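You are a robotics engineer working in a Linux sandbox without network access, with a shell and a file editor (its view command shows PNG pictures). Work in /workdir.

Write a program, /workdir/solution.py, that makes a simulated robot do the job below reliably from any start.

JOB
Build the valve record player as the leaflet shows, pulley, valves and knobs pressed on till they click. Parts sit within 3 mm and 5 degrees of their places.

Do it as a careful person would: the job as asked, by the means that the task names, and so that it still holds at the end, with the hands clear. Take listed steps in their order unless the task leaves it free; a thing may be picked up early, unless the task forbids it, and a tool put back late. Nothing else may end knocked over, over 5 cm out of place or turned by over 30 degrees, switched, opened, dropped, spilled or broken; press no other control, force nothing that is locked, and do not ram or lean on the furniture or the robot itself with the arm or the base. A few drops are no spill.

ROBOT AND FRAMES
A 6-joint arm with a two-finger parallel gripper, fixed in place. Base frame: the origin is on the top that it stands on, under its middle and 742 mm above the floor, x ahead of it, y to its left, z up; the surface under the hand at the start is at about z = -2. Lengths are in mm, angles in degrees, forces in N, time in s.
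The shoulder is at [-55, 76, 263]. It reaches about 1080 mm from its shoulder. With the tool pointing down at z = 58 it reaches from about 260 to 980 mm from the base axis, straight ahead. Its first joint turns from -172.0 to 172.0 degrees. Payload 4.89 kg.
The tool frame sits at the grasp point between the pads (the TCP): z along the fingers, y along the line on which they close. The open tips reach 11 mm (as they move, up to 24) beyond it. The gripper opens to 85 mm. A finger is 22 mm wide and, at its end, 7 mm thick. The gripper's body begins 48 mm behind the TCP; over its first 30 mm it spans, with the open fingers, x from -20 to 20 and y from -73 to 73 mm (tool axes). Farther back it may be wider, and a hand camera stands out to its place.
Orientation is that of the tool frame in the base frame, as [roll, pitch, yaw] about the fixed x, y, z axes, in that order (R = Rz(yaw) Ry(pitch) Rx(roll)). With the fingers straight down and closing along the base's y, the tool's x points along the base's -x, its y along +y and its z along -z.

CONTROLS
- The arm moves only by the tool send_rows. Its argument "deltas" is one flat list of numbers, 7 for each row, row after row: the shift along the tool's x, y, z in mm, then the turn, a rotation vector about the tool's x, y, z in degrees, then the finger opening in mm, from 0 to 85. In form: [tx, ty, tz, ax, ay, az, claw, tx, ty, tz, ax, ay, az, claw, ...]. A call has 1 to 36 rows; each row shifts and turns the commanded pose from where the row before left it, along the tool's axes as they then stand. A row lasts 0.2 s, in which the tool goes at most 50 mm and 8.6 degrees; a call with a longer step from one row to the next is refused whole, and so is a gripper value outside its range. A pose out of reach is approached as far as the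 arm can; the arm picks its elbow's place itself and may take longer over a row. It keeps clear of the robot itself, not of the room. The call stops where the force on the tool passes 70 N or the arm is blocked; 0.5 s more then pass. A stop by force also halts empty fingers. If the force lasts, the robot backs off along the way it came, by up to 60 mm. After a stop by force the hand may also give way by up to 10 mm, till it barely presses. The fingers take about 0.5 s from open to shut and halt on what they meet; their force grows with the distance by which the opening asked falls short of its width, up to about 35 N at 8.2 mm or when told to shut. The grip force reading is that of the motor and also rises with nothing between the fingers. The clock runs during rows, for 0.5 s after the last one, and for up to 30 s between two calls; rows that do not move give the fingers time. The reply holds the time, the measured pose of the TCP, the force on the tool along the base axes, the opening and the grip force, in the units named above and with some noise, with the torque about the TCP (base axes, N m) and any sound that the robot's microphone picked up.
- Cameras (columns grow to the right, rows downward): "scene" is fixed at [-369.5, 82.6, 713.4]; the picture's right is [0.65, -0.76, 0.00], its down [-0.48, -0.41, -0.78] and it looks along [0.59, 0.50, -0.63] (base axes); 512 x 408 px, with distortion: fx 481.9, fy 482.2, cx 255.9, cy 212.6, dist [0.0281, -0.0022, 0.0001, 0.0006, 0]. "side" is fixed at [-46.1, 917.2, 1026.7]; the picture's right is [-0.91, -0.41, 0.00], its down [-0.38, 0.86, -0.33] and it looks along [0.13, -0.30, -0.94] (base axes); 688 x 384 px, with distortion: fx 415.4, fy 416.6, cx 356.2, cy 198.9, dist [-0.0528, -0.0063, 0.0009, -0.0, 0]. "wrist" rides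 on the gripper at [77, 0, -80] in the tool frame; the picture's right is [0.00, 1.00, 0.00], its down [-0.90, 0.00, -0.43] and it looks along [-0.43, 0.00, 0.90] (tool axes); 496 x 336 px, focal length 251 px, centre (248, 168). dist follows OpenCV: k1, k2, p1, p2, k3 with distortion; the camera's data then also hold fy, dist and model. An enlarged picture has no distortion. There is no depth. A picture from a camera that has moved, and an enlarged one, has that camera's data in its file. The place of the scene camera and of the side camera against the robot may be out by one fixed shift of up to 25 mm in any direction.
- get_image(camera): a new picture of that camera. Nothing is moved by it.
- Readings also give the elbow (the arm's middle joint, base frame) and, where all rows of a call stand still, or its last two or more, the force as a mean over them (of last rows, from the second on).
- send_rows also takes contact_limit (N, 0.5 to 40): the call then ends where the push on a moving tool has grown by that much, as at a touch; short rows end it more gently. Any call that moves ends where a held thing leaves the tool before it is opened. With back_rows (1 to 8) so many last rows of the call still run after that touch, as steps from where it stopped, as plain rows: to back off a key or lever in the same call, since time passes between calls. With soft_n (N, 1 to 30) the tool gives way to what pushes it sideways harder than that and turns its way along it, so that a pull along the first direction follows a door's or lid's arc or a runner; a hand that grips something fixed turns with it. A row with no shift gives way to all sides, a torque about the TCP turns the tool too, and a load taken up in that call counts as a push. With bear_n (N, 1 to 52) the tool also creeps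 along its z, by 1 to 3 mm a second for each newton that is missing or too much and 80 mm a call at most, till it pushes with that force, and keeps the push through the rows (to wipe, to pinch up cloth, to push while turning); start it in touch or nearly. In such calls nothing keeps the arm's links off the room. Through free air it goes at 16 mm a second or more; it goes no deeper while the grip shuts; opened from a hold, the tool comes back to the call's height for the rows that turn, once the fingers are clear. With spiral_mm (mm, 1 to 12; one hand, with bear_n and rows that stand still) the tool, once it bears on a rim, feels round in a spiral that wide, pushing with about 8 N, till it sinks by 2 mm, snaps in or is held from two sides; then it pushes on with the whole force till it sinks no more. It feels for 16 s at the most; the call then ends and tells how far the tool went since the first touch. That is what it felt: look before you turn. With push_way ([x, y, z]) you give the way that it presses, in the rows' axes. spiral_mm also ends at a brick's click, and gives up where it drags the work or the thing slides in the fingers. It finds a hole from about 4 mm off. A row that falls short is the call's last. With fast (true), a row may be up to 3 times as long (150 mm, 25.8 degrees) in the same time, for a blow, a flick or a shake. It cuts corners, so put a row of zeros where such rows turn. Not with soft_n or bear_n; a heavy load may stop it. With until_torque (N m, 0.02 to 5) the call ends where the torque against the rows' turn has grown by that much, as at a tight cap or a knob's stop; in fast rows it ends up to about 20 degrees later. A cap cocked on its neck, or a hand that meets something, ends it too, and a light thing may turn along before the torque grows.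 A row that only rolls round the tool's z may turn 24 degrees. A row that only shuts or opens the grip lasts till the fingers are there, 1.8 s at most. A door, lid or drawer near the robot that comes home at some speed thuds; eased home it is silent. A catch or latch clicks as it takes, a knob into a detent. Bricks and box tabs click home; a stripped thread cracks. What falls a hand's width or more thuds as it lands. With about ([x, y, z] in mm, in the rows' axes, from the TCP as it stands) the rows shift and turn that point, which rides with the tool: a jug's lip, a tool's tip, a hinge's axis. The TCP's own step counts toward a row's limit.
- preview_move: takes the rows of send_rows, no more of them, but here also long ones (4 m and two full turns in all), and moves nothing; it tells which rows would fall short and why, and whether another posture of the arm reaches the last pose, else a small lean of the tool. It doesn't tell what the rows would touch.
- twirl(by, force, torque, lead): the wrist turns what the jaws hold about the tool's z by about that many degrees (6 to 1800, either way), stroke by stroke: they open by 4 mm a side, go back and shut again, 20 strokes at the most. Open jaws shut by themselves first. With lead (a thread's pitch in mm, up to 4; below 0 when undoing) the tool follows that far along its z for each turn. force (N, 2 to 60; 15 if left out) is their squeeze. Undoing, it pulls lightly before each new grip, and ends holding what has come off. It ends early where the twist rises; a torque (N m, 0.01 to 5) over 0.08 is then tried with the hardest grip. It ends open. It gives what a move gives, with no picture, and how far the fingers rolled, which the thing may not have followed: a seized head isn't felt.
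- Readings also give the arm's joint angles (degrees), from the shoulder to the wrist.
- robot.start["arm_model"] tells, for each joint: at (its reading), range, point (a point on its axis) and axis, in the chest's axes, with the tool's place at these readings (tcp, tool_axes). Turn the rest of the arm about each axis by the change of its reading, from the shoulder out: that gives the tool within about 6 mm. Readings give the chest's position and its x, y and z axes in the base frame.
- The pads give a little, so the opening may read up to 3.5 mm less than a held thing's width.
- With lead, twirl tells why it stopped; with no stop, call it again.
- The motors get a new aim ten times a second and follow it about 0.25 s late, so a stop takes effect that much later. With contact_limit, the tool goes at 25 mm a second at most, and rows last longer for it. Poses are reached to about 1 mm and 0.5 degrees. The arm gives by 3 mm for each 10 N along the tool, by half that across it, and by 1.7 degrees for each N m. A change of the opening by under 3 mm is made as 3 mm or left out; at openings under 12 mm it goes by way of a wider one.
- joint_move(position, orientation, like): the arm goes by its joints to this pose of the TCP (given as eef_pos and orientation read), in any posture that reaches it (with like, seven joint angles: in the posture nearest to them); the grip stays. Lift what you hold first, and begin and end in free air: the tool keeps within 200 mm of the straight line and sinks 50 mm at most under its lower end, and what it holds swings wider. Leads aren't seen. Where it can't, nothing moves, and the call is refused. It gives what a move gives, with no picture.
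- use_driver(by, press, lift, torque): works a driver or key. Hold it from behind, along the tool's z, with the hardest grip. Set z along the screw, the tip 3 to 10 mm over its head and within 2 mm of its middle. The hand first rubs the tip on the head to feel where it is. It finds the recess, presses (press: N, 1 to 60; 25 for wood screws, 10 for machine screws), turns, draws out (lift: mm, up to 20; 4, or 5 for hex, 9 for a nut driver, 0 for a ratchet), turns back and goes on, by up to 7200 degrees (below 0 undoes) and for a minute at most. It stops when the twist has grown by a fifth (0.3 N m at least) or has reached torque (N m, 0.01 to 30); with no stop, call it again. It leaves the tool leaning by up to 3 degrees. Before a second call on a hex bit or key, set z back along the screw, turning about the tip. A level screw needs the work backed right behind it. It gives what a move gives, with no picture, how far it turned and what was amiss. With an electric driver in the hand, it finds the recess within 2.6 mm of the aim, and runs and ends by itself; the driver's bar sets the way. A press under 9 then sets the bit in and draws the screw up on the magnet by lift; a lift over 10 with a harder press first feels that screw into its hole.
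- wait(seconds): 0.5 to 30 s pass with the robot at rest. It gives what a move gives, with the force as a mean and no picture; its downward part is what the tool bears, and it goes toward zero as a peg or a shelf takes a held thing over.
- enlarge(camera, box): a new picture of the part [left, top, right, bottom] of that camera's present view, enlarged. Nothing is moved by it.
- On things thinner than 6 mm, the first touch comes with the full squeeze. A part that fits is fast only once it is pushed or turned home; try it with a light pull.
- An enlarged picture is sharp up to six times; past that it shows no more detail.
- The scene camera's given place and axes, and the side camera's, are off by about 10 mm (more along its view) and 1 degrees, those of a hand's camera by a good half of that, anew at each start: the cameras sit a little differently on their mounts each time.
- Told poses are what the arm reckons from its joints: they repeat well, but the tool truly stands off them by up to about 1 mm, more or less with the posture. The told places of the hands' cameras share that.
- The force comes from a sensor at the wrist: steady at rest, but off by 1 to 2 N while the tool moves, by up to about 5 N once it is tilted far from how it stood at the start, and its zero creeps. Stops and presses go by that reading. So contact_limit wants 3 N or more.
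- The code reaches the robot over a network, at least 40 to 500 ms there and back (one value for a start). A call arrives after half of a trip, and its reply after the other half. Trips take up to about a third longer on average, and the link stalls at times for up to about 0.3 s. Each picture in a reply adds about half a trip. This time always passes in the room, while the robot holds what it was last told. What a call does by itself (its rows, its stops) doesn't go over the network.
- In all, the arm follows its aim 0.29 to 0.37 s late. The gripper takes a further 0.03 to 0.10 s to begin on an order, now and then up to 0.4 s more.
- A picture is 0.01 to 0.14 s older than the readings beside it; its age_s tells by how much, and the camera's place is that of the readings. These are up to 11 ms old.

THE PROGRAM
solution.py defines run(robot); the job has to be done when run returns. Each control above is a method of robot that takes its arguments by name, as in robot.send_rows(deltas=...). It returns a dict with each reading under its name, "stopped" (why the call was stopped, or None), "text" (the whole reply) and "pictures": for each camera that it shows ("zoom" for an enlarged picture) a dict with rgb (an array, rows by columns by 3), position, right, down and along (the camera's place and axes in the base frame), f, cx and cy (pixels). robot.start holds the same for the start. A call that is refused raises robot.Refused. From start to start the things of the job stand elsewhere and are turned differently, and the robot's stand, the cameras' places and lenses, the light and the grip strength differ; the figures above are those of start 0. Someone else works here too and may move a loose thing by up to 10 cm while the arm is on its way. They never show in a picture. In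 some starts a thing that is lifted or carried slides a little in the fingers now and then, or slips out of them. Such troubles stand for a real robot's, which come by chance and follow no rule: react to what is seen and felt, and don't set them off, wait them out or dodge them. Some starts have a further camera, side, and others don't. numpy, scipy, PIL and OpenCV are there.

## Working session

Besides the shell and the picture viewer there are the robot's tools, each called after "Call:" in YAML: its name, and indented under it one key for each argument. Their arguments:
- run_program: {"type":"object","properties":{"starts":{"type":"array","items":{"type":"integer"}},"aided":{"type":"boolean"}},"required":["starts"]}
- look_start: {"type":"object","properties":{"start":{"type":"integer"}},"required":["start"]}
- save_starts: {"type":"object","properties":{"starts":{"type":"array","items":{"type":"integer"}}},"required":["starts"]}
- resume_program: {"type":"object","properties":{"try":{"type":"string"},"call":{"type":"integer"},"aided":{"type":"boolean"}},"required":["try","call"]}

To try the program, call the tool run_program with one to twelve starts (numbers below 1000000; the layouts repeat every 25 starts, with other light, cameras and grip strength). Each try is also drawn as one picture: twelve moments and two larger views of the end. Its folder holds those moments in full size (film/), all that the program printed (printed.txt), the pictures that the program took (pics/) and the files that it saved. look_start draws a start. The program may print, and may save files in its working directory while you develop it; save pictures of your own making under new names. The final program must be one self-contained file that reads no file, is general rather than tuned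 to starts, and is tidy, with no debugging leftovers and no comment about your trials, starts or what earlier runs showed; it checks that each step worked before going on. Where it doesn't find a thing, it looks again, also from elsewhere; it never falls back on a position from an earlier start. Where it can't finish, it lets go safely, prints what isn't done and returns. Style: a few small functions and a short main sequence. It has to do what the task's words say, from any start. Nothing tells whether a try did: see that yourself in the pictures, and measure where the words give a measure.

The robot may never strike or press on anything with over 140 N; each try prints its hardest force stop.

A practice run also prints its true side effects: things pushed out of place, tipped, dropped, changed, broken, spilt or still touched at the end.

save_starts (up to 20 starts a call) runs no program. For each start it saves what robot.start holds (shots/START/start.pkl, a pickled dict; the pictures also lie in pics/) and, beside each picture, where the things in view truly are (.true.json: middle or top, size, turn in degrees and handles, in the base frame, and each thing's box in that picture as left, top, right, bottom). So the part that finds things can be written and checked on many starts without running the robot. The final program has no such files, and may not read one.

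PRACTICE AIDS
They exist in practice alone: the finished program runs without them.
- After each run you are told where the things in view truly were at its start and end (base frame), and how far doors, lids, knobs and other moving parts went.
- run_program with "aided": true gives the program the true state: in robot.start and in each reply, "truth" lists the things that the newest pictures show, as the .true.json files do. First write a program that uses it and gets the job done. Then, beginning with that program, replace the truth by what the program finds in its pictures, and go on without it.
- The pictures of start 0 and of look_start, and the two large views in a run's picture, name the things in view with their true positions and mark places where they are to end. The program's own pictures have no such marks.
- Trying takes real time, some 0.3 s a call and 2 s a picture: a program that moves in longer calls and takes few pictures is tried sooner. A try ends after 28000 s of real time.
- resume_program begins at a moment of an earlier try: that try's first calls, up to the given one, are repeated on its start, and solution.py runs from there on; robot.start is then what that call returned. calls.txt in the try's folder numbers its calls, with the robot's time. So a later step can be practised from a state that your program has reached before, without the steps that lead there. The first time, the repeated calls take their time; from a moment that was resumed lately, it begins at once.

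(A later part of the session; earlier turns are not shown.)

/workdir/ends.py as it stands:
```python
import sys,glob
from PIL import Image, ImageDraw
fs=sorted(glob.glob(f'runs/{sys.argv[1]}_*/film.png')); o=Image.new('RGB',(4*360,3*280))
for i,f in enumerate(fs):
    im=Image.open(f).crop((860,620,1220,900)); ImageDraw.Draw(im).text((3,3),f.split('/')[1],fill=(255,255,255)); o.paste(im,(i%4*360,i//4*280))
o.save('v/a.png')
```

```bash
cd /workdir && cat src/i_steps.py src/z_main.py
```

```text
# ---------------------------------------------------------------- taking and placing

def close_up(bench, part, pose):
    return bench.arm.picture(carry(pose, part.middle), part.size + 6)


def take(bench, part, plan):
    """Grips the part, after a last look at it from just above."""
    arm, tips = bench.arm, tip_reach(plan.width) * Z
    goal = bench.poses[part] @ plan.grasp
    height = carry(bench.poses[part], part.points)[:, 2].max() - carry(goal, tips)[2] + 8
    arm.grip(plan.width + SPREAD)
    bench.travel(raised(goal, height + 15))
    if not confirm(bench, part, close_up(bench, part, bench.poses[part])):
        raise Trouble(f"the {part.name} has been moved")
    goal = bench.poses[part] @ plan.grasp
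    arm.jump(raised(goal, height), arm.joints)
    arm.move(goal, 5, contact_limit=12)
    if norm(place(goal) - place(arm.pose)) > 2:
        raise Trouble(f"something keeps the fingers from the {part.name}")
    arm.aim(goal)
    arm.grip(plan.width - 9)
    if not -3 < arm.opening - plan.width < 1.5:
        raise Trouble(f"the fingers missed the {part.name}")
    bench.load = part, inv(arm.pose) @ raised(bench.poses.pop(part), -0.4)
    bench.clicked.discard(part)


def see_load(bench):
    """Measures how the held part sits in the fingers; it may have slid."""
    part, pose = bench.load
    tool = bench.arm.pose
    view = close_up(bench, part, tool @ pose).within(tool)
    found, share = match(part.solids, [pose], [view], 2.4, (1, 1, 0.1, 0.2, 0.5, 2))
    say("   in hand", place(found) - place(pose), turn_of(found @ inv(pose)), share, "true", true_off(part, tool @ pose, tool))  # DBG
    if share < 0.7 or norm(place(found - pose)) > 1:
        pads = shift((tip_reach(bench.arm.opening) - 8) * Z)
        guesses = [shift(place(found - pose) * Y - slide * tool[2, :3]) @ pads @ turn(lean * Y) @ inv(pads) @ pose
                   for slide in np.arange(-4.5, 13, 1.5) for lean in (0, -5, 5, -10, 10)]
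        slid = match(part.solids, guesses, [view], 0.8, (0.2, 0.5, 2, 0.3, 3, 2))
        if slid[1] > share + 0.07:
            found, share = slid
            say("   SLID", place(found) - place(pose), turn_of(found @ inv(pose)), share)  # DBG
    show("held " + part.name, view.within(inv(tool)), part.solids, tool @ found, share)  # DBG
    if share < 0.7 * SURE:
        raise Trouble(f"the {part.name} has slipped")
    bench.load = part, found


def see_target(bench, plan):
    """Measures a place on the plinth anew from just above it, as the arm's errors differ with its posture."""
    part, hold = bench.load
    view = bench.arm.picture(carry(plan.target, plan.depth * Z), 25)
    held = posed(part.solids, bench.arm.pose @ hold)
    kit, share = refine(FITTINGS, bench.kit, [view], (1, 1, 0.01, 1e-3, 1e-3, 1e-3), held)
    say("   target", place(kit - bench.kit), share)  # DBG
    if share > 0.6:
        plan.target = shift(place(kit - bench.kit)) @ plan.target


def feel_in(bench, plan, spiral):
    """Starts the held part into its place, feeling round in a spiral that wide; tells whether it went in."""
    arm, goal = bench.arm, plan.target @ inv(bench.load[1])
    arm.aim(raised(goal, plan.depth + 2))
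    if spiral:
        arm.follow([arm.aimed] * 8, bear_n=10, spiral_mm=spiral, push_way=(-arm.pose[2, :3]).tolist())
    elif plan.depth:
        arm.move(raised(arm.aimed, -7), 1.5)
    say("   entered", plan.depth - (arm.pose - goal)[2, 3], arm.force, "spiral", spiral)  # DBG
    return not plan.depth or (arm.pose - goal)[2, 3] < plan.depth - 2


def bear_down(arm, goal, most):
    """Pushes down, harder step by step, till there is a click, the force is reached or the goal is passed."""
    for _ in range(16):
        if not arm.clicked and arm.force[2] < most and (arm.pose - goal)[2, 3] > -1.8:
            arm.move(raised(arm.aimed, -3))
    say("   pressed", int(arm.clicked), most, arm.force, (arm.pose - goal)[:3, 3])  # DBG


def put(bench, plan):
    """Brings the held part over its place, feels it in and lets go."""
    arm, part = bench.arm, bench.load[0]
    bench.travel(raised(plan.target @ inv(bench.load[1]), plan.depth + 18))
    above, arm.clicked = arm.aimed, False
    if plan.depth and not part.carrier:
        see_target(bench, plan)
    for spiral in 0, 3, 5:
        see_load(bench)
        if feel_in(bench, plan, spiral):
            break
        arm.move(above)
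    else:
        raise Trouble(f"the {part.name} does not go in")
    goal = plan.target @ inv(bench.load[1])
    arm.move(raised(arm.aimed, plan.short - 0.7 - (arm.aimed - goal)[2, 3]), 3, contact_limit=25)
    say("   left", (arm.pose - goal)[:3, 3], arm.force)  # DBG
    if plan.depth and part.clicks:
        bear_down(arm, goal, 25)
    arm.move(arm.pose)
    arm.grip(plan.width + RELEASE)
    bench.poses[part], bench.load = plan.target, None
    if not plan.depth:
        arm.move(arm.aimed @ shift(0, 0, -12), 3)
    arm.move(raised(arm.aimed, 2 * part.middle[2] + 10))
    if arm.clicked:
        bench.clicked.add(part)


def press(bench, part):
    """Presses on the part's top with the shut fingertips, till it clicks or is firm at its full depth."""
    arm = bench.arm
    top = shift(carry(bench.seat(part), 2 * part.middle) + tip_reach(0) * Z) @ pointing_down(bench.front)
    lean_log(bench, part, "before")  # DBG
    arm.grip(0)
    bench.travel(raised(top, 14))
    arm.aim(raised(top, 8))
    arm.clicked = False
    arm.move(raised(arm.aimed, -12), 1, contact_limit=4)
    bear_down(arm, top, 54)
    if arm.clicked or (arm.force[2] > 50 and (arm.pose - top)[2, 3] < -0.2):
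        bench.clicked.add(part)
        bench.poses[part] = bench.seat(part)
    arm.move(raised(top, 25))
    arm.grip(40)
    lean_log(bench, part, "after")  # DBG


def straighten(bench, valve):
    """A valve can lean in its socket. Two grips at right angles set it upright, and each pushes it home."""
    arm, (low, _, width) = bench.arm, valve.holds[1]
    glass = shift(place(bench.poses[valve]) + (low + 8 + tip_reach(width)) * Z)
    goals = [glass @ pointing_down(bench.front + side) for side in (-45, 45)]
    lean_log(bench, valve, "before")  # DBG
    arm.grip(width + SPREAD)
    bench.travel(raised(goals[0], 45))
    for goal in goals:
        arm.aim(goal)
        arm.grip(width - 9)
        if abs(arm.opening - width) > 3:
            raise Trouble("the fingers missed the valve")
        arm.clicked = False
        bear_down(arm, goal, 18)
        arm.move(arm.pose)
        arm.grip(width + SPREAD)
    arm.move(raised(arm.aimed, 50))
    lean_log(bench, valve, "after")  # DBG


def let_go(bench):
    """Sets down in the open what the hand still holds, frees it and draws the hand back."""
    arm = bench.arm
    by_hole = bench.load and bench.load[0] is RECORD and arm.claw > 0
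    if bench.load:
        part, hold = bench.load
        if by_hole or arm.opening - arm.claw > 1.5:
            with suppress(Trouble):
                bench.travel(raised(in_the_open(bench, part, arm.pose @ hold, inv(hold)) @ inv(hold), 30))
            arm.move(raised(arm.aimed, -35), 3, contact_limit=5)
        pose = arm.pose @ hold
        middle = carry(pose, part.middle)
        bench.poses[part], bench.load = laid(part, pose, middle, ground_under(bench, middle, 1).max()), None
    arm.grip(13 if by_hole else arm.opening + RELEASE)
    arm.move(arm.aimed @ shift(0, 0, -40))


# ---------------------------------------------------------------- the job

def is_on_its_catch(bench, part):
    return part.clicks and bench.is_seated(part, 6.5)


def is_done(bench, part):
    return is_on_its_catch(bench, part) and part in bench.clicked if part.clicks else bench.is_seated(part)


def lay_out(bench, part):
    plan = plan_laying_out(bench, part)
    take(bench, part, plan)
    put(bench, plan)


def advance(bench, part):
    """Takes a part as far towards sitting in its place as one grip allows."""
    if not is_on_its_catch(bench, part):
        plan = plan_seating(bench, part) or plan_laying_out(bench, part)
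        take(bench, part, plan)
        if part is PLATTER:  # it is heavy, so it goes between the record and the tone arm, not over them
            bench.travel(shift(carry(bench.kit, (-150, -110, 100)) - place(plan.target)) @ plan.target @ plan.grasp)
        put(bench, plan)
    if is_on_its_catch(bench, part) and part not in bench.clicked:
        press(bench, part)
    if part in VALVES and part in bench.clicked:
        straighten(bench, part)


def advance_record(bench, part):
    if bench.is_seated(part, 21):
        slide_record(bench)
    elif not confirm(bench, part, bench.look(place(bench.poses[part]), 95, 60, 20, 300)):
        raise Trouble("the record has been moved")
    elif way_in := choose_spread(bench):
        carry_record_by_hole(bench, *way_in)
    else:
        with wrist_turned_over(bench):
            take_record(bench)
            put_record(bench)


def square_rest(bench):
    """The tone arm may drag its rest round; if so, the fingers turn the rest back by its cheeks."""
    arm, seat = bench.arm, bench.seat(REST)
    guesses = [seat @ turn(yaw * Z) for yaw in range(-24, 25, 3)]
    for _ in range(4):
        view = bench.look(carry(seat, 55 * Z), 22, 0, 10, 200)
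        bench.poses[REST], _ = match(REST.solids[1:], guesses, [view], 2, (*STANDING[:5], 30), bench.bodies(without=REST))
        show("rest", view, REST.solids, bench.poses[REST], _); say("REST yaw", heading((inv(seat) @ bench.poses[REST])[:3, 0]), "true", *[wrap(t["yaw"] - heading(seat[:3, 0])) for t in _STATE["truth"] if t["name"] == "arm rest"])  # DBG
        if bench.is_seated(REST):
            return
        cheeks = bench.poses[REST] @ shift(0, 0, 53 + tip_reach(18)) @ pointing_down(-90)
        arm.grip(30)
        bench.travel(raised(cheeks, 20))
        arm.aim(cheeks)
        arm.grip(14)
        arm.move(arm.aimed @ turn(turn_of(inv(seat) @ bench.poses[REST]) * Z))
        arm.grip(26)
    raise Trouble("the arm rest is askew")


def attempt(bench, part, step):
    """Tries a step, then sees where the part is."""
    say("STEP", part.name)  # DBG
    try:
        step(bench, part)
        if confirm(bench, part, close_up(bench, part, bench.poses[part])) and is_done(bench, part):
            return
    except (Trouble, bench.arm.robot.Refused) as trouble:
        print(f"Setback with the {part.name}: {trouble}.")
        say("TROUBLE", trouble)  # DBG
        bench.failures.append(bench.arm.pose)
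        let_go(bench)
    say("SEARCH", part.name)  # DBG
    search(bench, part, bench.poses.pop(part))


def gets_boxed_in(bench, part):
    """Whether a stray part could not be taken straight to its place when its turn has come."""
    later = copy(bench)
    later.poses = bench.poses | {other: bench.kit @ other.seat for other in PARTS[:PARTS.index(part)]}
    return norm(place(bench.poses[part] - bench.kit @ part.home)) > 10 and not plan_seating(later, part)


def build(bench):
    find_kit(bench)
    take_stock(bench)
    for part, _ in product(PARTS, range(2)):
        if gets_boxed_in(bench, part):
            attempt(bench, part, lay_out)
    for part, tries in product(PARTS, range(13)):
        if not is_done(bench, part):
            if tries == 12:
                raise Trouble(f"the {part.name} will not go home")
            attempt(bench, part, advance_record if part is RECORD else advance)
    square_rest(bench)


def run(robot):
    bench = Bench(robot)
    try:
        build(bench)
        print("The record player is built.")
    except (Trouble, robot.Refused) as trouble:
        print(f"Stopped: {trouble}. Not done: {', '.join(p.name for p in PARTS if not is_done(bench, p))}.")
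        with suppress(Trouble, robot.Refused):
            let_go(bench)
    bench.arm.move(raised(bench.arm.aimed, 100))
```

```bash
cd /workdir && python3 ends.py 040; ls v | head
```

```text
a.png
b.png
c.png
cal.pkl
```

View /workdir/v/a.png

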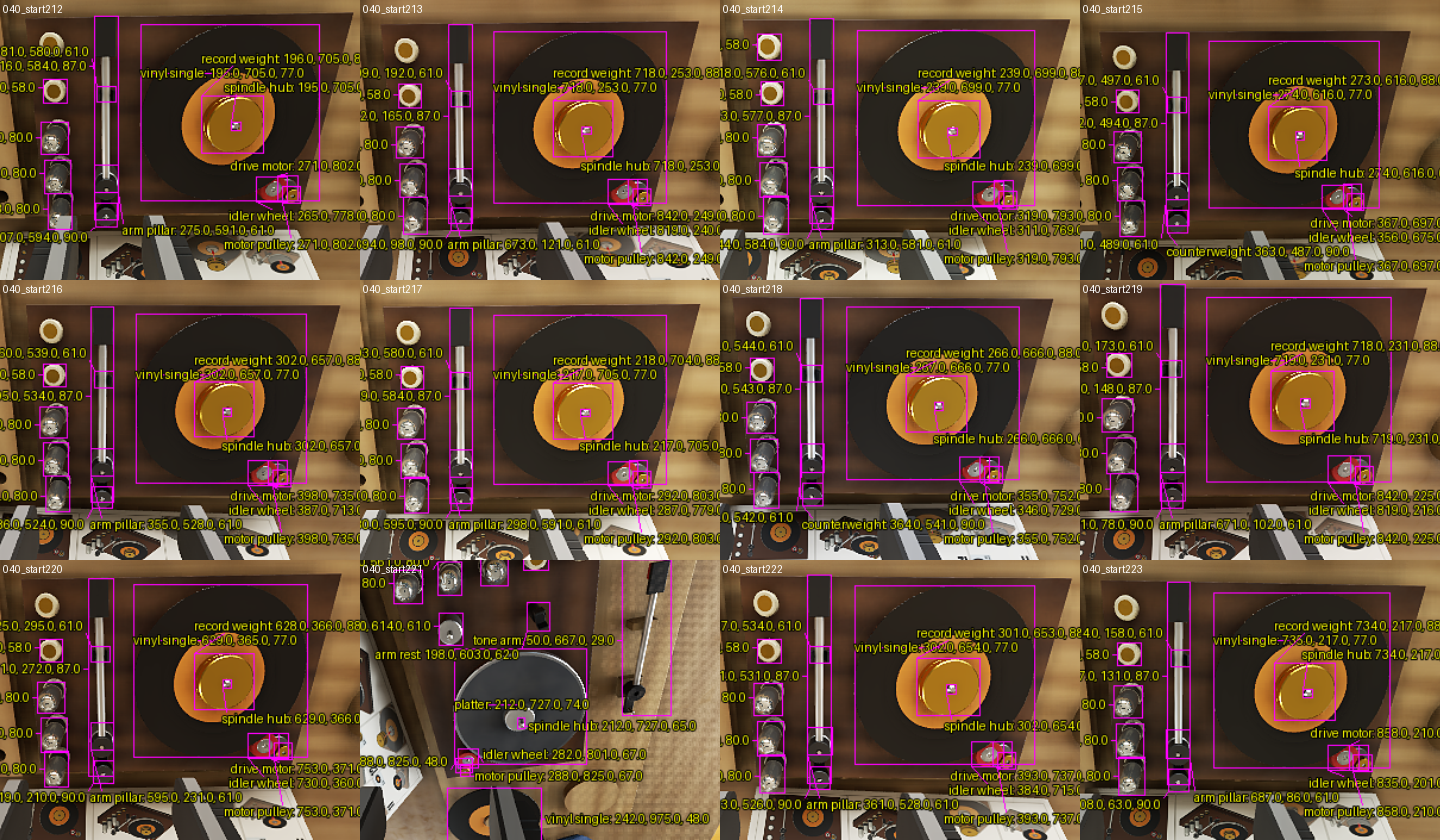

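```bash
cd /workdir && cat src/b_kit.py src/c_vision.py src/d_kitfind.py src/a_zdebug.py
```

```text
# ---------------------------------------------------------------- the kit
# Its frame: origin under the plinth's main bore, x towards the tray, y towards the leaflet.

OAK, WALNUT, ORANGE, BLACK, SLATE = (150, 110, 62), (85, 48, 34), (215, 135, 50), (32, 28, 26), (72, 68, 66)


def ring(radius, *at):
    return Lathe((radius, 0), at=shift(at))


MAIN_AT, MOTOR_AT, STUD_AT, PILLAR_AT, REST_AT = (0, 0), (-88.4, 86.1), (-65.7, 77.9), (121.6, 67.3), (121.6, -27.7)
SOCKETS_AT = [(173.6, y) for y in (98.4, 56.4, 14.4)]
SHAFTS_AT = [(173.6, y) for y in (-29.6, -71.6)]

PLINTH = Box((-120.5, 199.5), (-97.5, 122.5), (0, 47))
POSTS = [Lathe((5, 0), (5, 14), (2.5, 14), (2.5, 25), (1.5, 26), at=shift(*STUD_AT, 47)),
         *(Lathe((12.6, 0), (12.6, 9), (4.2, 10), at=shift(*at, 47)) for at in SOCKETS_AT),
         *(Lathe((7, 0), (7, 2.8), (3, 2.8), (3, 13.5), (1.9, 14.6), at=shift(*at, 47)) for at in SHAFTS_AT)]
FITTINGS = POSTS + [ring(10.25, *MAIN_AT, 47), ring(14.3, *MOTOR_AT, 47), ring(8.2, *PILLAR_AT, 47),
                    ring(4.2, *REST_AT, 47)]
SLOTS = [ring(10.9, 255, -177.4, 35), ring(8.9, 255, 102.6, 35), ring(4.9, 385, -107.4, 35), ring(4.9, 320, 102.6, 35),
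         *(ring(4.9, x, 32.6, 35) for x in (255, 320, 385))]
GROUND = [Box((-900, 900), (-900, 900), (-60, -2)), Box((-353, 430), (-223, 146.3), (-2, 7)),
          Box((228.3, 415.6), (-209, 134.7), (0, 35)), PLINTH]
STANDS = [Lathe((45, 7), (45, 15), (30, 15), (30, 47), (17.6, 47), (17.6, 51), (15.5, 53), at=shift(-245.2, 56, 0)),
          Lathe((50, 7), (50, 23), at=shift(-245, -131.7, 0)),
          Box((-36, -5), (-182, -152), (7, 19)), Box((65, 75), (-182, -152), (7, 26))]
LEAFLETS = [Box((-155, 264), (0, 150), (0, 305), at=shift(0, 174, -2) @ turn(-30 * X)),
            Box((390, 820), (0, 150), (0, 310), at=shift(0, 148, -2) @ turn(-29 * X))]
FIXTURES = GROUND + POSTS + STANDS + LEAFLETS


@dataclass(eq=False)
class Part:
    name: str
    solids: list
    holds: list             # stretches of its axis that the fingers may take: from, to, width
    home: np.ndarray        # its pose as packed
    seat: np.ndarray        # its pose in the finished player
    depth: float            # the way from meeting its seat to being home
    carrier: object = None  # the part that it sits on
    clicks: bool = False
    period: int = 15        # turned about its axis by a multiple of this, it sits as well
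    reversible: bool = False

    @cached_property
    def points(self):
        return skin(*self.solids)

    @cached_property
    def middle(self):
        return (self.points.min(0) + self.points.max(0)).round() / 2

    @cached_property
    def size(self):
        return norm(self.points - self.middle, axis=1).max()


MOTOR = Part("drive motor", [Lathe((13, 0), (14, 1), (14, 32.7), (13, 33.7), (5, 33.7), (5, 37.7), (2, 37.7), (2, 48),
                                   (1, 49))],
             [(0, 33, 28)], shift(320, -177.4, 35), shift(*MOTOR_AT, 23), 24)
BEARING = Part("main bearing", [Lathe((4.3, 0), (9, 0), (10, 1), (10, 22), (14, 22), (14, 29.3), (13.3, 30), (4.3, 30))],
               [(22, 29.5, 28), (0, 22, 20)], shift(255, -177.4, 13), shift(*MAIN_AT, 25), 22)
PULLEY = Part("motor pulley", [Lathe((2.2, 0), (7.6, 0), (8, 0.4), (8, 11.6), (7.6, 12), (2.2, 12))],
              [(0, 11.5, 16)], shift(385, -177.4, 35), shift(*MOTOR_AT, 61), 11, MOTOR, clicks=True, reversible=True)
HUB = Part("spindle hub", [Lathe((2.7, 0), (4, 1.3), (4, 26), (25, 26), (25, 34.3), (24.3, 35), (3.6, 35), (3.6, 69.5),
                                 (2.1, 71))],
           [(35, 69.5, 7), (26, 34.5, 50), (0, 26, 8)], shift(385, -107.4, 9), shift(*MAIN_AT, 29), 26, BEARING)
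IDLER = Part("idler wheel", [Lathe((2.7, 0), (14, 0), (15, 1), (15, 11), (14, 12), (8.8, 12), (2.7, 12))],
             [(0, 11.5, 30)], shift(255, -107.4, 35), shift(*STUD_AT, 61), 12, reversible=True)
PLATTER = Part("platter", [Lathe((84, 0), (85, 1), (85, 10.6), (80.7, 12.6), (19, 12.6), (19, 19.6), (17.5, 21),
                                 (3.85, 21))],
               [(11.8, 19.6, 38)], shift(-245, -131.7, 23), shift(*MAIN_AT, 64), 36, HUB)
VALVES = [Part("radio valve", [Lathe((3, 0), (4, 1), (4, 8), (11, 8), (11, 21.2), (10.4, 21.2), (10.4, 53)),
                               Ball(10.4, shift(0, 0, 51.7))],
               [(8, 21.2, 22), (22, 52, 21)], shift(x, 32.6, 27), shift(*at, 49), 8, clicks=True)
          for x, at in zip((255, 320, 385), SOCKETS_AT)]
KNOBS = [Part("control knob", [Lathe((3.2, 0), (11, 0), (11, 13.7), (9.5, 16), (7.1, 16))],
              [(0, 13.5, 22)], shift(x, -37.4, 35), shift(*at, 50), 12, clicks=True)
         for x, at in zip((255, 320), SHAFTS_AT)]
PILLAR = Part("arm pillar", [Lathe((6.5, 0), (8, 1.5), (8, 20), (13, 20), (13, 49), (12, 50), (3, 50), (3, 65.8),
                                   (1.8, 67))],
              [(20, 49, 26)], shift(255, 102.6, 15), shift(*PILLAR_AT, 27), 20)
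REST = Part("arm rest", [Lathe((3, 0), (4, 1), (4, 18), (7, 18), (7, 50)), Box((-9, 9), (-5, 5), (50, 54.3)),
                         Box((-9, -7), (-5, 5), (54.3, 64.5)), Box((7, 9), (-5, 5), (54.3, 64.5))],
            [(50, 64.5, 18), (18, 50, 14)], shift(320, 102.6, 17), shift(*REST_AT, 29), 18, period=180)
TUBE = Lathe((3.5, 11), (3.5, 136), at=shift(0, 0, 10.4) @ turn(90 * Y))
TONE_ARM = Part("tone arm", [Lathe((4.4, 0), (12, 0), (12, 18), (3, 18)), TUBE, Box((-40, -11), (-5.6, 5.6), (0, 6.5)),
                             Lathe((2.3, 6.5), (2.3, 19), at=shift(-31.7, 0, 0)),
                             Box((128, 160), (-8.6, 8.6), (10.2, 14)), Box((142, 158), (-6, 6), (2, 10.2))],
                [(0, 17, 24)], shift(-20.3, -167.3, 19), shift(*PILLAR_AT, 77) @ turn(-90 * Z), 17, PILLAR, period=360)
COUNTERWEIGHT = Part("counterweight", [Lathe((2.8, 0), (11, 0), (11, 12.5), (10.5, 13), (2.8, 13))],
                     [(0, 12.5, 22)], shift(385, 102.6, 35), TONE_ARM.seat @ shift(-31.7, 0, 5.6), 13.5, TONE_ARM,
                     reversible=True)
RECORD = Part("record", [Lathe((19.3, 0), (87.5, 0), (87.5, 2), (46, 2), (19.3, 2))],
              [], shift(-245.2, 56, 47), shift(*MAIN_AT, 76.3), 8, PLATTER)
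WEIGHT = Part("record weight", [Lathe((20, 0), (25.2, 0), (26, 0.8), (26, 19.1), (24.9, 20), (4, 20))],
              [(0, 19, 52)], shift(385, -37.4, 35), shift(*MAIN_AT, 78.3), 15, PLATTER)
PARTS = [MOTOR, BEARING, PULLEY, HUB, IDLER, PLATTER, *VALVES, *KNOBS, REST, PILLAR, TONE_ARM, COUNTERWEIGHT,
         RECORD, WEIGHT]


# ---------------------------------------------------------------- pictures

class View:
    """A picture with its camera; mount corrects the camera's told pose, screens stand in its way."""

    def __init__(self, picture, mount=np.eye(4), screens=()):
        axes = np.array([picture[k] for k in ("right", "down", "along")]).T
        self.told = shift(picture["position"]) @ turn(turn_of(axes))
        self.pose = self.told @ mount
        self.f = picture["f"]
        self.centre = np.array([picture["cx"], picture["cy"]]) - 0.5
        self.rgb = np.asarray(picture["rgb"], np.float32)
        self.tone = cv2.GaussianBlur(np.sqrt(self.rgb + 12), (0, 0), 0.8)
        self.screens = list(screens)

    def within(self, frame):
        """The same view, described in another frame."""
        view = copy(self)
        view.pose = inv(frame) @ self.pose
        view.screens = [(solid, inv(frame) @ pose) for solid, pose in self.screens]
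        return view

    def pixels(self, points):
        q = carry(inv(self.pose), points)
        return q[..., :2] / np.maximum(q[..., 2:], 1) * self.f + self.centre

    def on_level(self, pixel, z):
        ray = self.pose[:3, :3] @ np.r_[(pixel - self.centre) / self.f, 1]
        return place(self.pose) + ray * (z - self.pose[2, 3]) / min(ray[2], -0.05)

    def scale(self, point):
        return self.f / max(carry(inv(self.pose), point)[2], 50)

    def shows(self, pixels, margin=3):
        return ((pixels > margin) & (pixels < np.array(self.rgb.shape[1::-1]) - 1 - margin)).all(-1)

    def outline(self, bodies, others=()):
        """The edge points of posed solids that this view should show, with their pixels and normals."""
        eye = place(self.pose)
        pieces = [(carry(at, p), t @ at[:3, :3].T) for s, at in bodies for p, t in s.edges(carry(inv(at), eye))]
        points, tangents = map(np.concatenate, zip(*pieces))
        pixels = self.pixels(points)
        seen = self.shows(pixels)
        if seen.any():
            seen[seen] = in_sight(points[seen], eye, bodies + self.screens + list(others))
        along = unit(self.pixels(points + 0.1 * tangents) - pixels)
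        return points[seen], pixels[seen], (along[:, ::-1] * [1, -1])[seen]

    def edge_field(self, blur):
        """The edges' strength (0 to 1) and doubled direction, as two channels."""
        tone = cv2.GaussianBlur(self.tone, (0, 0), blur)
        gx, gy = (cv2.Sobel(tone, -1, *way) * float(np.hypot(blur, 1)) / 8 for way in ((1, 0), (0, 1)))
        xx, xy, yy = (gx * gx).sum(2), (gx * gy).sum(2), (gy * gy).sum(2)
        return np.dstack([xx - yy, 2 * xy]) / (xx + yy + 0.25)[..., None]

    def nearest_edges(self, pixels, normals, reach):
        """For each pixel: the way along its normal to the likeliest edge, and that edge's weight."""
        steps = np.arange(-np.ceil(reach) - 2, np.ceil(reach) + 3)
        across = pixels[:, None] + steps[:, None] * normals[:, None]
        along = (normals[:, ::-1] * [1, -1])[:, None]
        strip = sum(sample(self.tone, across + k * along) for k in (-1.5, 0, 1.5)) / 3
        slope = norm(strip[:, 2:] - strip[:, :-2], axis=2)
        before, here, after = slope[:, :-2], slope[:, 1:-1], slope[:, 2:]
        ways = steps[2:-2] + np.clip((before - after) / np.minimum(2 * (before + after) - 4 * here, -1e-6), -1, 1)
        weights = ((here >= before) & (here > after)) * here ** 2 / (here ** 2 + 0.4)
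        best = np.arange(len(ways)), (weights * np.exp(-(ways / reach) ** 2)).argmax(1)
        return ways[best], weights[best]


def sample(image, pixels):
    return cv2.remap(image, pixels.astype(np.float32), None, cv2.INTER_LINEAR, borderMode=cv2.BORDER_REPLICATE)


def refine(solids, pose, views, play, others=(), reaches=(1.5, 1.0, 0.6, 0.4, 0.3)):
    """Fits a model to the edges in the views. play: how far it may be off, as for nudge.

    Returns the pose and the share of the model's edges that the pictures confirm."""
    step, share = np.zeros(6), 0.0
    for reach in reaches:
        now, matches = nudge(pose, step), []
        for view in views:
            points, pixels, normals = view.outline(posed(solids, now), others)
            if len(points) >= 10:
                span = max(reach * view.scale(points.mean(0)), 1.5)
                ways, weights = view.nearest_edges(pixels, normals, span)
                matches.append((view, carry(inv(now), points), pixels + ways[:, None] * normals, normals / span, weights))
        if not matches:
            return pose, 0.0

        def misses(step):
            return np.concatenate([((view.pixels(carry(nudge(pose, step), points)) - found) * normals).sum(1)
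                                   for view, points, found, normals, _ in matches])

        weights = np.concatenate([match[-1] for match in matches])
        for _ in range(4):
            miss = misses(step)
            slopes = np.array([misses(step + 0.01 * e) - miss for e in np.eye(6)]) / 0.01
            trust = slopes * weights / (1 + (2 * miss) ** 2) ** 2 * 30 / len(miss)
            prior = 1 / np.square(play)
            step = step - np.linalg.solve(trust @ slopes.T + np.diag(prior), trust @ miss + prior * step)
        share = np.mean(weights * (np.abs(misses(step)) < 0.8))
    return nudge(pose, step), share


def agreement(bodies, view, field, offsets):
    """How well the solids' edges agree with a view's edge field at each of the offsets."""
    points, pixels, normals = view.outline(bodies)
    if len(points) < 10:
        return np.zeros(len(offsets))
    some = slice(None, None, len(points) // 120 + 1)
    middle, (nx, ny) = points.mean(0), normals[some].T
    moves = view.pixels(middle + offsets) - view.pixels(middle)
    moved = pixels[some] + moves[:, None]
    found = sample(field, moved) * view.shows(moved)[..., None]
    return (found[..., 0] * (nx * nx - ny * ny) + found[..., 1] * 2 * nx * ny).mean(1)


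def ranked(solids, guesses, views, radius, pitch, heights):
    """The guessed poses, each shifted by up to radius to where it agrees best with the views; the best first."""
    span = np.arange(-radius, radius + 0.01, pitch)
    offsets = np.array(list(product(span, span, heights)))
    fields = [view.edge_field(max(0.6 * pitch * view.scale(place(guesses[0])), 0.7)) for view in views]
    found = []
    for guess in guesses:
        scores = sum(agreement(posed(solids, guess), *pair, offsets) for pair in zip(views, fields))
        found.append((scores.max(), shift(offsets[scores.argmax()]) @ guess))
    return [pose for _, pose in sorted(found, key=lambda item: -item[0])]


def match(solids, guesses, views, radius, play, others=(), heights=(0,), tries=8):
    """The best fit of a model within radius of any of the guessed poses, and its share of edges."""
    reaches = np.geomspace(max(radius / 5.6, 1), 0.3, 5 if radius < 14 else 8)
    poses = ranked(solids, guesses, views, radius, max(radius / 14, 0.4), heights)[:tries]
    return max((refine(solids, pose, views, play, others, reaches) for pose in poses), key=lambda fit: fit[1])


def likeness(rgb, colour):
    """How like the colour each pixel is, from 0 to 1; brightness counts for little."""
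    r, g, b = np.moveaxis(np.log(rgb + 20) - np.log(np.float32(colour) + 20), -1, 0)
    return np.exp(-((r + g + b) / 2.4) ** 2 - ((r - b) / 0.42) ** 2 - ((r - 2 * g + b) / 0.26) ** 2)


def grid(xs, ys, z):
    return np.stack(np.broadcast_arrays(xs[None], ys[:, None], z), -1).astype(float)


def spot_kit(view, pitch=6):
    """The kit's rough pose from the colours of plinth, record and platter, and how well they match."""
    cells = grid(np.arange(-360, 210, pitch), np.arange(-246, 150, pitch), 45)
    record, platter = (norm((cells - place(part.home))[..., :2], axis=-1) for part in (RECORD, PLATTER))
    patches = [(PLINTH.gap(cells) < 0, WALNUT), ((record > 22) & (record < 42), ORANGE),
               ((record > 50) & (record < 84), BLACK), ((platter > 25) & (platter < 78), SLATE),
               ((platter > 92) & (platter < 114), OAK), ((record > 92) & (record < 114), OAK)]
    maps = [cv2.blur(likeness(view.rgb, colour), (3, 3)) for _, colour in patches]
    span, best = np.arange(-780, 780, pitch), (None, -1)
    for yaw in range(0, 360, 3):
        frame = shift(view.on_level(view.centre, 45) * [1, 1, 0]) @ turn(yaw * Z)
        pixels, scores = view.pixels(carry(frame, grid(span, span, 45))), 1
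        for (patch, _), like in zip(patches, maps):
            level = sample(like, pixels) * view.shows(pixels) + 0.01
            scores = scores * cv2.matchTemplate(level, np.float32(patch / patch.sum()), cv2.TM_CCORR)
        _, score, _, corner = cv2.minMaxLoc(scores ** (1 / len(patches)))
        if score > best[1]:
            best = frame @ shift(*(span[list(corner)] - cells[0, 0, :2]), 0), score
    return best


import pickle as _pickle, time as _time  # DBG
np.set_printoptions(suppress=True, precision=2, linewidth=200)  # DBG
_STATE = dict(t=0.0, n=0, t0=_time.time())  # DBG
def say(*a):  # DBG
    with open("log.txt", "a") as f: print("%6.1f" % _STATE["t"], *[round(float(x), 2) if isinstance(x, (float, np.floating)) else x for x in a], file=f)  # DBG
def keep(*a):  # DBG
    with open("keep.pkl", "ab") as f: _pickle.dump((_STATE["t"],) + a, f)  # DBG
def log_reply(arm, reply):  # DBG
    _STATE["t"] = reply["time_s"]; _STATE["arm"] = arm  # DBG
    known = ("time_s", "eef_pos", "orientation", "wrist_force", "torque", "opening", "gripper_force", "joint angles", "elbow", "chest", "mean force", "joints allow", "stopped")  # DBG
    extra = [l for l in reply["text"].split("\n") if not l.startswith(known)]  # DBG
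    say("    .", place(arm.pose), arm.force, arm.opening, reply["gripper_force"], reply["stopped"] or "", *extra)  # DBG
def show(label, view, solids, pose, share):  # DBG
    _STATE["n"] += 1; arm = _STATE["arm"]  # DBG
    im = np.clip(view.rgb, 0, 255).astype(np.uint8).copy()  # DBG
    if pose is not None:  # DBG
        for p in view.outline(posed(solids, pose))[1]: cv2.circle(im, tuple(np.round(p * 16).astype(int).tolist()), 10, (0, 255, 0), -1, cv2.LINE_AA, 4)  # DBG
    cv2.putText(im, "%d %s %.2f" % (_STATE["n"], label, share), (4, 326), 0, 0.8, (255, 255, 0), 2)  # DBG
    cv2.imwrite("o%03d.jpg" % _STATE["n"], im[..., ::-1])  # DBG
    keep("view", _STATE["n"], label, view.rgb.astype(np.uint8), view.told, view.pose, view.f, view.centre, arm.pose, arm.opening, pose, share)  # DBG
    say("  view", _STATE["n"], label, share, "real", round(_time.time() - _STATE["t0"]))  # DBG
def snap(arm):  # DBG
    r = arm.robot.get_image(camera="wrist"); show("wrist", View(r["pictures"]["wrist"], arm.mount), None, None, 0)  # DBG
    for t in r.get("truth", []):  # DBG
        if t["name"] == "vinyl single": say("   TRUE record", t["centre"], "in hand", carry(inv(arm.pose), t["centre"]))  # DBG
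def true_off(part, pose, frame):  # DBG
    c = carry(pose, (part.points.min(0) + part.points.max(0)) / 2); ts = [t for t in _STATE.get("truth", []) if t["name"] == part.name.replace("record", "vinyl single").replace("vinyl single w", "record w")]  # DBG
    if ts: t = min(ts, key=lambda t: norm(t["centre"] - c)); return "(%.1f %.1f %.1f) tilt %s" % (*(frame[:3, :3].T @ (t["centre"] - c)), t["tilt"])  # DBG
def lean_log(bench, part, when):  # DBG
    _STATE["truth"] = bench.arm.robot.get_image(camera="wrist").get("truth", []); say("   LEAN", when, part.name, true_off(part, bench.seat(part), bench.kit))  # DBG
```

```bash
cd /workdir && cat src/f_bench.py src/g_search.py
```

```text
# ---------------------------------------------------------------- the bench

class Bench:
    """What is known of the work place, and moves that keep clear of it."""

    FLOOR = 100  # no loose part stands higher than this

    def __init__(self, robot):
        self.arm = Arm(robot)
        self.kit = None
        self.poses = {}         # where each part was last seen
        self.load = None        # the held part and its pose in the tool frame
        self.clicked = set()    # the parts that have been pressed home
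        self.failures = []      # the hand's poses when a step went wrong

    @property
    def front(self):
        return heading(-self.kit[:3, 1])

    def bodies(self, without=None):
        parts = [body for part, pose in self.poses.items() if part is not without for body in posed(part.solids, pose)]
        return posed(FIXTURES, self.kit) + parts

    def seat(self, part):
        """Where a part belongs; it follows the part that carries it."""
        carrier = part.carrier
        seat = self.kit @ part.seat
        if carrier is None or not self.is_seated(carrier):
            return seat
        return shift((place(self.poses[carrier] @ inv(carrier.seat) @ part.seat) - place(seat)) * [1, 1, 0]) @ seat

    def is_seated(self, part, slack=2):
        if part not in self.poses:
            return False
        off = inv(self.seat(part)) @ self.poses[part]
        yaw = wrap(heading(off[:3, 0]) * 360 / part.period) * part.period / 360
        return norm(place(off)) < slack and tilt(off) < 2 * slack and (part.period < 180 or abs(yaw) < 3)

    def route(self, goal, headroom=0, reserve=3):
        """Poses that take the hand up, across and down to the goal, clear of everything, or None."""
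        arm, bodies = self.arm, self.bodies()
        points = hand_skin(arm.opening)
        if self.load:
            points = np.r_[points, carry(self.load[1], skin(*self.load[0].solids))]
        twist = wrap(lean_and_side(goal)[1] - lean_and_side(arm.pose)[1])
        for spin in (spin for spin in (0, -1, 1) if abs(twist + 360 * spin) < 400):
            for floor in self.kit[2, 3] + self.FLOOR + headroom + np.array([0, 25, 60, 120, 200]):
                up, over = (raised(end, max(floor - carry(end, points)[:, 2].min(), 0)) for end in (arm.pose, goal))
                if all(gaps(bodies, carry(pose, points)).min() > 8 for pose in between(up, over, 20, spin)):
                    path = between(arm.pose, up, 20) + [up] + between(up, over, 30 if self.load else 45, spin)
                    path += [over] + between(over, goal, 20) + [goal]
                    if arm.can_follow(path, bodies, reserve):
                        return path
                    break
        return None

    def travel(self, goal):
        path = self.route(goal)
        if path is None:
            raise Trouble("the hand has no way there")
        if not self.arm.follow(path):
            raise Trouble("the hand was stopped, or lost what it held")

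    def look(self, point, size, side=0, slant=5, distance=220, aside=0):
        """A view of the point, from the given side (counted from the front) or the nearest one possible."""
        for farther, lower, other in product((0, 70), (0, 15, 30), (0, 45, 90, -45, 135, 180)):
            pose = self.arm.facing(point, self.front + side + other, slant + lower, distance + farther, aside)
            if hand_is_clear(pose, self.arm.opening, self.bodies(), 12) and (path := self.route(pose, reserve=12)):
                if self.arm.follow(path):
                    return self.arm.picture(point, size)
        raise Trouble("there is no place to look from")


# Point in the kit frame, size, side, slant, distance and angle off the camera's axis.
SURVEY = [((150, 40, 50), 90, 0, 5, 300, 0), ((150, 40, 50), 70, -50, 10, 210, 0), ((150, 40, 50), 60, 0, 42, 230, 0),
          ((150, 40, 50), 65, 0, 13, 240, 32), ((150, 40, 50), 65, 0, 13, 240, -32), ((150, 40, 50), 65, 70, -10, 210, 0),
          ((150, 40, 50), 65, 90, 42, 230, 0), ((150, 40, 50), 65, 160, 10, 230, 0), ((-55, 55, 50), 75, 40, 20, 210, 0)]


def glimpse_kit(bench):
    """Finds the kit roughly, first with the fixed cameras, then from above."""
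    arm = bench.arm
    fixed = [spot_kit(View(picture)) for name, picture in arm.robot.start["pictures"].items() if name != "wrist"]
    for (bench.kit, _), side in product(sorted(fixed, key=lambda found: -found[1]), (0, 60)):
        kit, score = spot_kit(bench.look(carry(bench.kit, (-20, -50, 45)), 999, side, 0, 400))
        say("kit", score)  # DBG
        if score > 0.45:
            return kit
    raise Trouble("the kit is not to be seen")


def sighting(view, pose):
    """Points on the plinth's fittings, with the pixels where a fit to this view has them."""
    points, pixels, _ = view.outline(posed(FITTINGS, pose))
    return view, carry(inv(pose), points[::8]), pixels[::8]


def adjust(bench, sightings):
    """Sets the kit's pose and the camera's mount so that all views agree on the plinth's fittings."""
    def misses(x):
        for view, *_ in sightings:
            view.pose = view.told @ nudge(np.eye(4), x[:6])
        kit = nudge(bench.kit, np.r_[x[6:9], 0, 0, x[9]])
        off = [(view.pixels(carry(kit, points)) - seen) / np.sqrt(len(seen)) for view, points, seen in sightings]
        return np.r_[np.concatenate(off).ravel(), x[:3] / 20, x[3:6] / 3]

    x = least_squares(misses, np.zeros(10)).x
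    say("adjust", x, norm(misses(x)[:-6]) / np.sqrt(len(sightings)))  # DBG
    misses(x)
    bench.arm.mount, bench.kit = nudge(np.eye(4), x[:6]), nudge(bench.kit, np.r_[x[6:9], 0, 0, x[9]])


def match_fittings(bench, view, point, rough):
    """The kit's pose from one view of the fittings round a point, and the share of their edges."""
    yaws, heights, radius = (np.arange(-9, 10, 1.5), range(-18, 19, 6), 32) if rough else ([0], (-4, 0, 4), 12)
    guesses = [raised(bench.kit, height) @ shift(point) @ turn(yaw * Z) @ inv(shift(point))
               for yaw, height in product(yaws, heights)]
    return match(FITTINGS, guesses, [view], radius, (9, 9, 5, 0.5, 0.5, 2))


def find_kit(bench):
    """Measures the kit's pose, and with it how the camera sits on the hand."""
    bench.kit, sightings = glimpse_kit(bench), []
    for point, *stance in 2 * SURVEY:
        if len(sightings) < len(SURVEY):
            view = bench.look(carry(bench.kit, point), *stance)
            pose, share = match_fittings(bench, view, point, rough=len(sightings) < 3)
            show("survey", view, FITTINGS, pose, share)  # DBG
            if share > 0.65:
                sightings.append(sighting(view, pose))
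                adjust(bench, sightings)
    if len(sightings) < 6:
        raise Trouble("the plinth is not to be made out")
    for _ in range(2):
        adjust(bench, [sighting(view, refine(FITTINGS, bench.kit, [view], (0.5, 0.5, 0.1, 0.02, 0.02, 0.3))[0])
                       for view, *_ in sightings])
    keep("calibration", bench.kit, bench.arm.mount)  # DBG


# ---------------------------------------------------------------- finding parts

SURE = 0.42                             # the share of a part's edges that has to be seen
STANDING = (3, 3, 0.1, 0.1, 0.1, 3)     # the play of a part that rests in a known way
LOOSE = (4, 4, 4, 10, 10, 10)


def ground_under(bench, point, radius):
    """The heights of the surfaces within radius of a point."""
    near = carry(inv(bench.kit), point) + np.r_[circle(radius, 0)[0], [0 * Z]]
    tops = [np.where(box.gap(near * [1, 1, 0] + box.high * Z) <= 0, box.high[2], -99) for box in GROUND]
    if bench.is_seated(PLATTER):
        tops.append(np.where(norm(near[:, :2], axis=1) < 85, RECORD.seat[2, 3], -99))
    return np.unique(np.max(tops, 0)) + bench.kit[2, 3]


def laid(part, attitude, point, level):
    """The part in that attitude, with its middle over the point, resting on the level."""
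    return shift(*(point - carry(attitude, part.middle))[:2], level - carry(attitude, part.points)[:, 2].min()) @ attitude


def attitudes(part, pitch):
    """For each tilt, the ways for a part to lie, so close together that its ends lie about pitch apart."""
    yaws, tilts = np.arange(0, 360, min(np.degrees(pitch / part.size), 20)), (0, 25, 48, 68, 86, 125, 180)
    if part is TONE_ARM:
        tilts = 0, 90, -90, 180
    elif part.size > 50:
        yaws, tilts = range(0, 360, 20), (0, 7, 16, 27, 38, 50)
    return [[turn(yaw * Z) @ turn(lean * X) for yaw in (yaws if lean % 180 or part.period >= 180 else [0])]
            for lean in tilts if lean <= 90 or not part.reversible]


def strange_edges(bench, part, view):
    """The view's edge field without what the known things and the fingers account for."""
    known = np.zeros(view.rgb.shape[:2], np.uint8)
    bodies = bench.bodies(without=part) + posed(FITTINGS + SLOTS, bench.kit)
    for pixel in view.outline(bodies)[1]:
        cv2.circle(known, np.int32(pixel.round()), 3, 1, -1)
    for solid, pose in view.screens + bodies:
        if solid in LEAFLETS or norm(solid.high - solid.low) < 110:
            points = carry(pose @ inv(solid.at), skin(solid))
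            points = points[carry(inv(view.pose), points)[:, 2] > 20]
            if len(points):
                hull = np.int32(cv2.convexHull(np.float32(view.pixels(points))))
                cv2.polylines(cv2.fillConvexPoly(known, hull, 1), [hull], True, 1, 5)
    field = view.edge_field(1.1)
    return field * (norm(field, axis=2) ** 2 * (known == 0))[..., None]


def leads(bench, part, view):
    """Points where an overview shows something like the part, with their scores."""
    field, found = strange_edges(bench, part, view), []
    span = max(part.size, 15) * view.scale(view.on_level(view.centre, 30))
    sums = cv2.GaussianBlur(np.dstack([field, norm(field, axis=2)]), (0, 0), span / 2.5) * span
    energy = sums[..., 2] - norm(sums[..., :2], axis=2)  # straight edges cancel out
    for _ in range(8):
        _, peak, _, pixel = cv2.minMaxLoc(energy)
        if peak < 0.5:
            break
        cv2.circle(energy, pixel, int(1.4 * span), 0, -1)
        level = ground_under(bench, view.on_level(np.array(pixel), 35), 1).max()
        point = view.on_level(np.array(pixel), level + min(part.size, 30) / 1.5)
        offsets = grid(*[np.arange(-18, 19, 1.5) * max(part.size / 50, 1)] * 2, 0).reshape(-1, 3)
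        scores = np.array([agreement(posed(part.solids, laid(part, attitude, point, level)), view, field, offsets)
                           for group in attitudes(part, 10) for attitude in group]).max(0)
        found.append((scores.max(), point + offsets[scores.argmax()]))
    return [(score, point) for score, point in found if score > 0.13 and view.shows(view.pixels(point), 0.4 * span)]


def turned(part, pose, vector):
    """The pose, turned about the part's middle and axes."""
    return pose @ shift(part.middle) @ turn(vector) @ shift(-part.middle)


def credibility(part, pose, others):
    """1 if the part lies on the other bodies with its middle over what bears it; less if it floats or is in them."""
    points, middle = carry(pose, part.points), carry(pose, part.middle)
    gap = gaps(others, points)
    feet = points[gap < 3] - middle
    if gaps(others, middle) < -4.5:  # what has been seen is another part
        return 0
    if -4 < gap.min() < 3 and (feet @ circle(1, 0)[0].T).max(0).min() > -4:
        return 1
    return 0.75 if gap.min() > -8 else 0.5


def fit_loosely(part, guess, views, others):
    steps = np.array([0, -1, 1]) * min(180 / part.size, 6.5)
    guesses = [turned(part, guess, vector) for vector in product(steps, steps, steps if part.period >= 180 else [0])]
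    pose, share = match(part.solids, guesses, views, 7, LOOSE, others, heights=(0, -2, 2, -4), tries=2)
    if tilt(pose) > 90 and part.reversible:
        pose = turned(part, pose, 180 * X)
    return turned(part, pose, swing(Z, pose[2, :3])) if tilt(pose) < 3 else pose, share


def best_fit(part, groups, views, radius, heights, homes, others):
    """The best fit from any group of guesses. Near its homes a part may stand in a hole."""
    fits = []
    for group in groups:
        for guess in ranked(part.solids, group, views, radius, max(radius / 20, 1.3), heights)[:2]:
            pose, share = fit_loosely(part, guess, views, others)
            at_home = any(norm(place(pose - home)[:2]) < 6 for home in homes)
            fits.append((pose, share if at_home else share * credibility(part, pose, others)))
    return max(fits, key=lambda fit: fit[1])


def examine(bench, part, point):
    """Looks at a point from two sides; returns the part's likeliest pose there and its share of edges."""
    views = [bench.look(point, part.size + 22, side, slant, 200 + part.size) for side, slant in ((0, 8), (80, 25))]
    levels, others = ground_under(bench, point, 15), bench.bodies(without=part)
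    homes = [pose for pose in (bench.kit @ part.home, bench.seat(part))
             if norm((carry(pose, part.middle) - point)[:2]) < 30]
    groups = [[laid(part, attitude, point, levels[0]) for attitude in group] for group in attitudes(part, 6)]
    groups += [[raised(pose, height) for height in np.arange(0, part.depth + 3, 8)] for pose in homes]
    heights = np.arange(0, np.ptp(levels) + 10, 4)
    pose, share = best_fit(part, groups, views, max(0.4 * part.size, 26), heights, homes, others)
    for axis in (Y, X, Z, Y, X) if part.period >= 180 else (Y, X, Y):
        if 0.2 < share < 0.72:  # it may lean on something
            groups = [[turned(part, pose, a * axis) for a in angles] for angles in (range(-36, 37, 3), range(45, 316, 9))]
            fit = best_fit(part, groups, views, 13, range(-12, 13, 3), homes, others)
            pose, share = fit if fit[1] > share else (pose, share)
    floating = min(carry(pose, part.points)[:, 2].min() - np.r_[levels, [home[2, 3] for home in homes]], key=abs)
    if -4 < floating < 2:
        pose = refine(part.solids, raised(pose, -floating), views[:1], STANDING, others)[0]
    say("examined", carry(inv(bench.kit) @ pose, part.middle), tilt(pose), floating, share, "true", true_off(part, pose, bench.kit))  # DBG
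    for view in views: show("examine " + part.name, view, part.solids, pose, share)  # DBG
    return pose, share


OVERVIEWS = [(250, -190), (250, 50), (0, -190), (0, 50), (-230, -150), (-230, 50), (250, -380), (0, -380)]


def likely_points(bench, part, last):
    """Points where a part may lie: where it was last seen, then what overviews show, the nearest first."""
    yield last
    near = np.clip(carry(inv(bench.kit), last)[:2], (-230, -380), (280, 60))
    for side, spot in product((0, 90), [near] + sorted(OVERVIEWS, key=lambda spot: norm(spot - near))):
        view = bench.look(carry(bench.kit, (*spot, 10)), 140, side, 5, 380)
        found = sorted(leads(bench, part, view), key=lambda lead: -lead[0])
        show("overview " + part.name, view, None, None, 0); say("leads", [(round(float(s), 2), carry(inv(bench.kit), p).round()) for s, p in found])  # DBG
        yield from (point for _, point in found[:3])


def search(bench, part, last_pose):
    """Finds a part. A poor likeness is trusted only when other places have shown no better one."""
    tried, fits = [], []
    for point in likely_points(bench, part, carry(last_pose, part.middle)):
        if all(norm(point - other) > 10 for other in tried):
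            tried.append(point)
            with suppress(Trouble):
                fits.append(examine(bench, part, point))
                middle = carry(fits[-1][0], part.middle)
                if fits[-1][1] > SURE and norm((middle - point)[:2]) > 15:
                    fits.append(examine(bench, part, middle))
                pose, share = max(fits, key=lambda fit: fit[1])
                if share > max(0.64 - 0.015 * len(fits), SURE):
                    bench.poses[part] = pose
                    return
    raise Trouble(f"the {part.name} is not to be found")


def confirm(bench, part, view, radius=5):
    """Corrects a part's pose from a view; tells whether the part is about where it was thought to be."""
    pose, share = match(part.solids, [bench.poses[part]], [view], radius, STANDING, bench.bodies(without=part))
    show(part.name, view, part.solids, pose, share); say("   off", carry(inv(bench.kit), place(pose)), place(inv(bench.kit) @ pose) - place(inv(bench.kit) @ bench.poses[part]), "true", true_off(part, pose, bench.kit))  # DBG
    if share > SURE:
        bench.poses[part] = pose
    return share > SURE


def take_stock(bench):
    """Sees which parts are where they were packed, and finds the others."""
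    bench.poses = {part: bench.kit @ part.home for part in PARTS}
    missing = []
    for spot in (320, -142, 45), (320, -2, 45), (320, 102, 45):
        view = bench.look(carry(bench.kit, spot), 85, 0, 12, 300)
        near = [part for part in PARTS if (np.abs(place(part.home) - spot) < (70, 40, 99)).all()]
        missing += [part for part in near if not confirm(bench, part, view)]
    for part in missing:
        del bench.poses[part]
    for part in sorted(missing, key=lambda part: -part.size):
        search(bench, part, bench.kit @ part.home)
```

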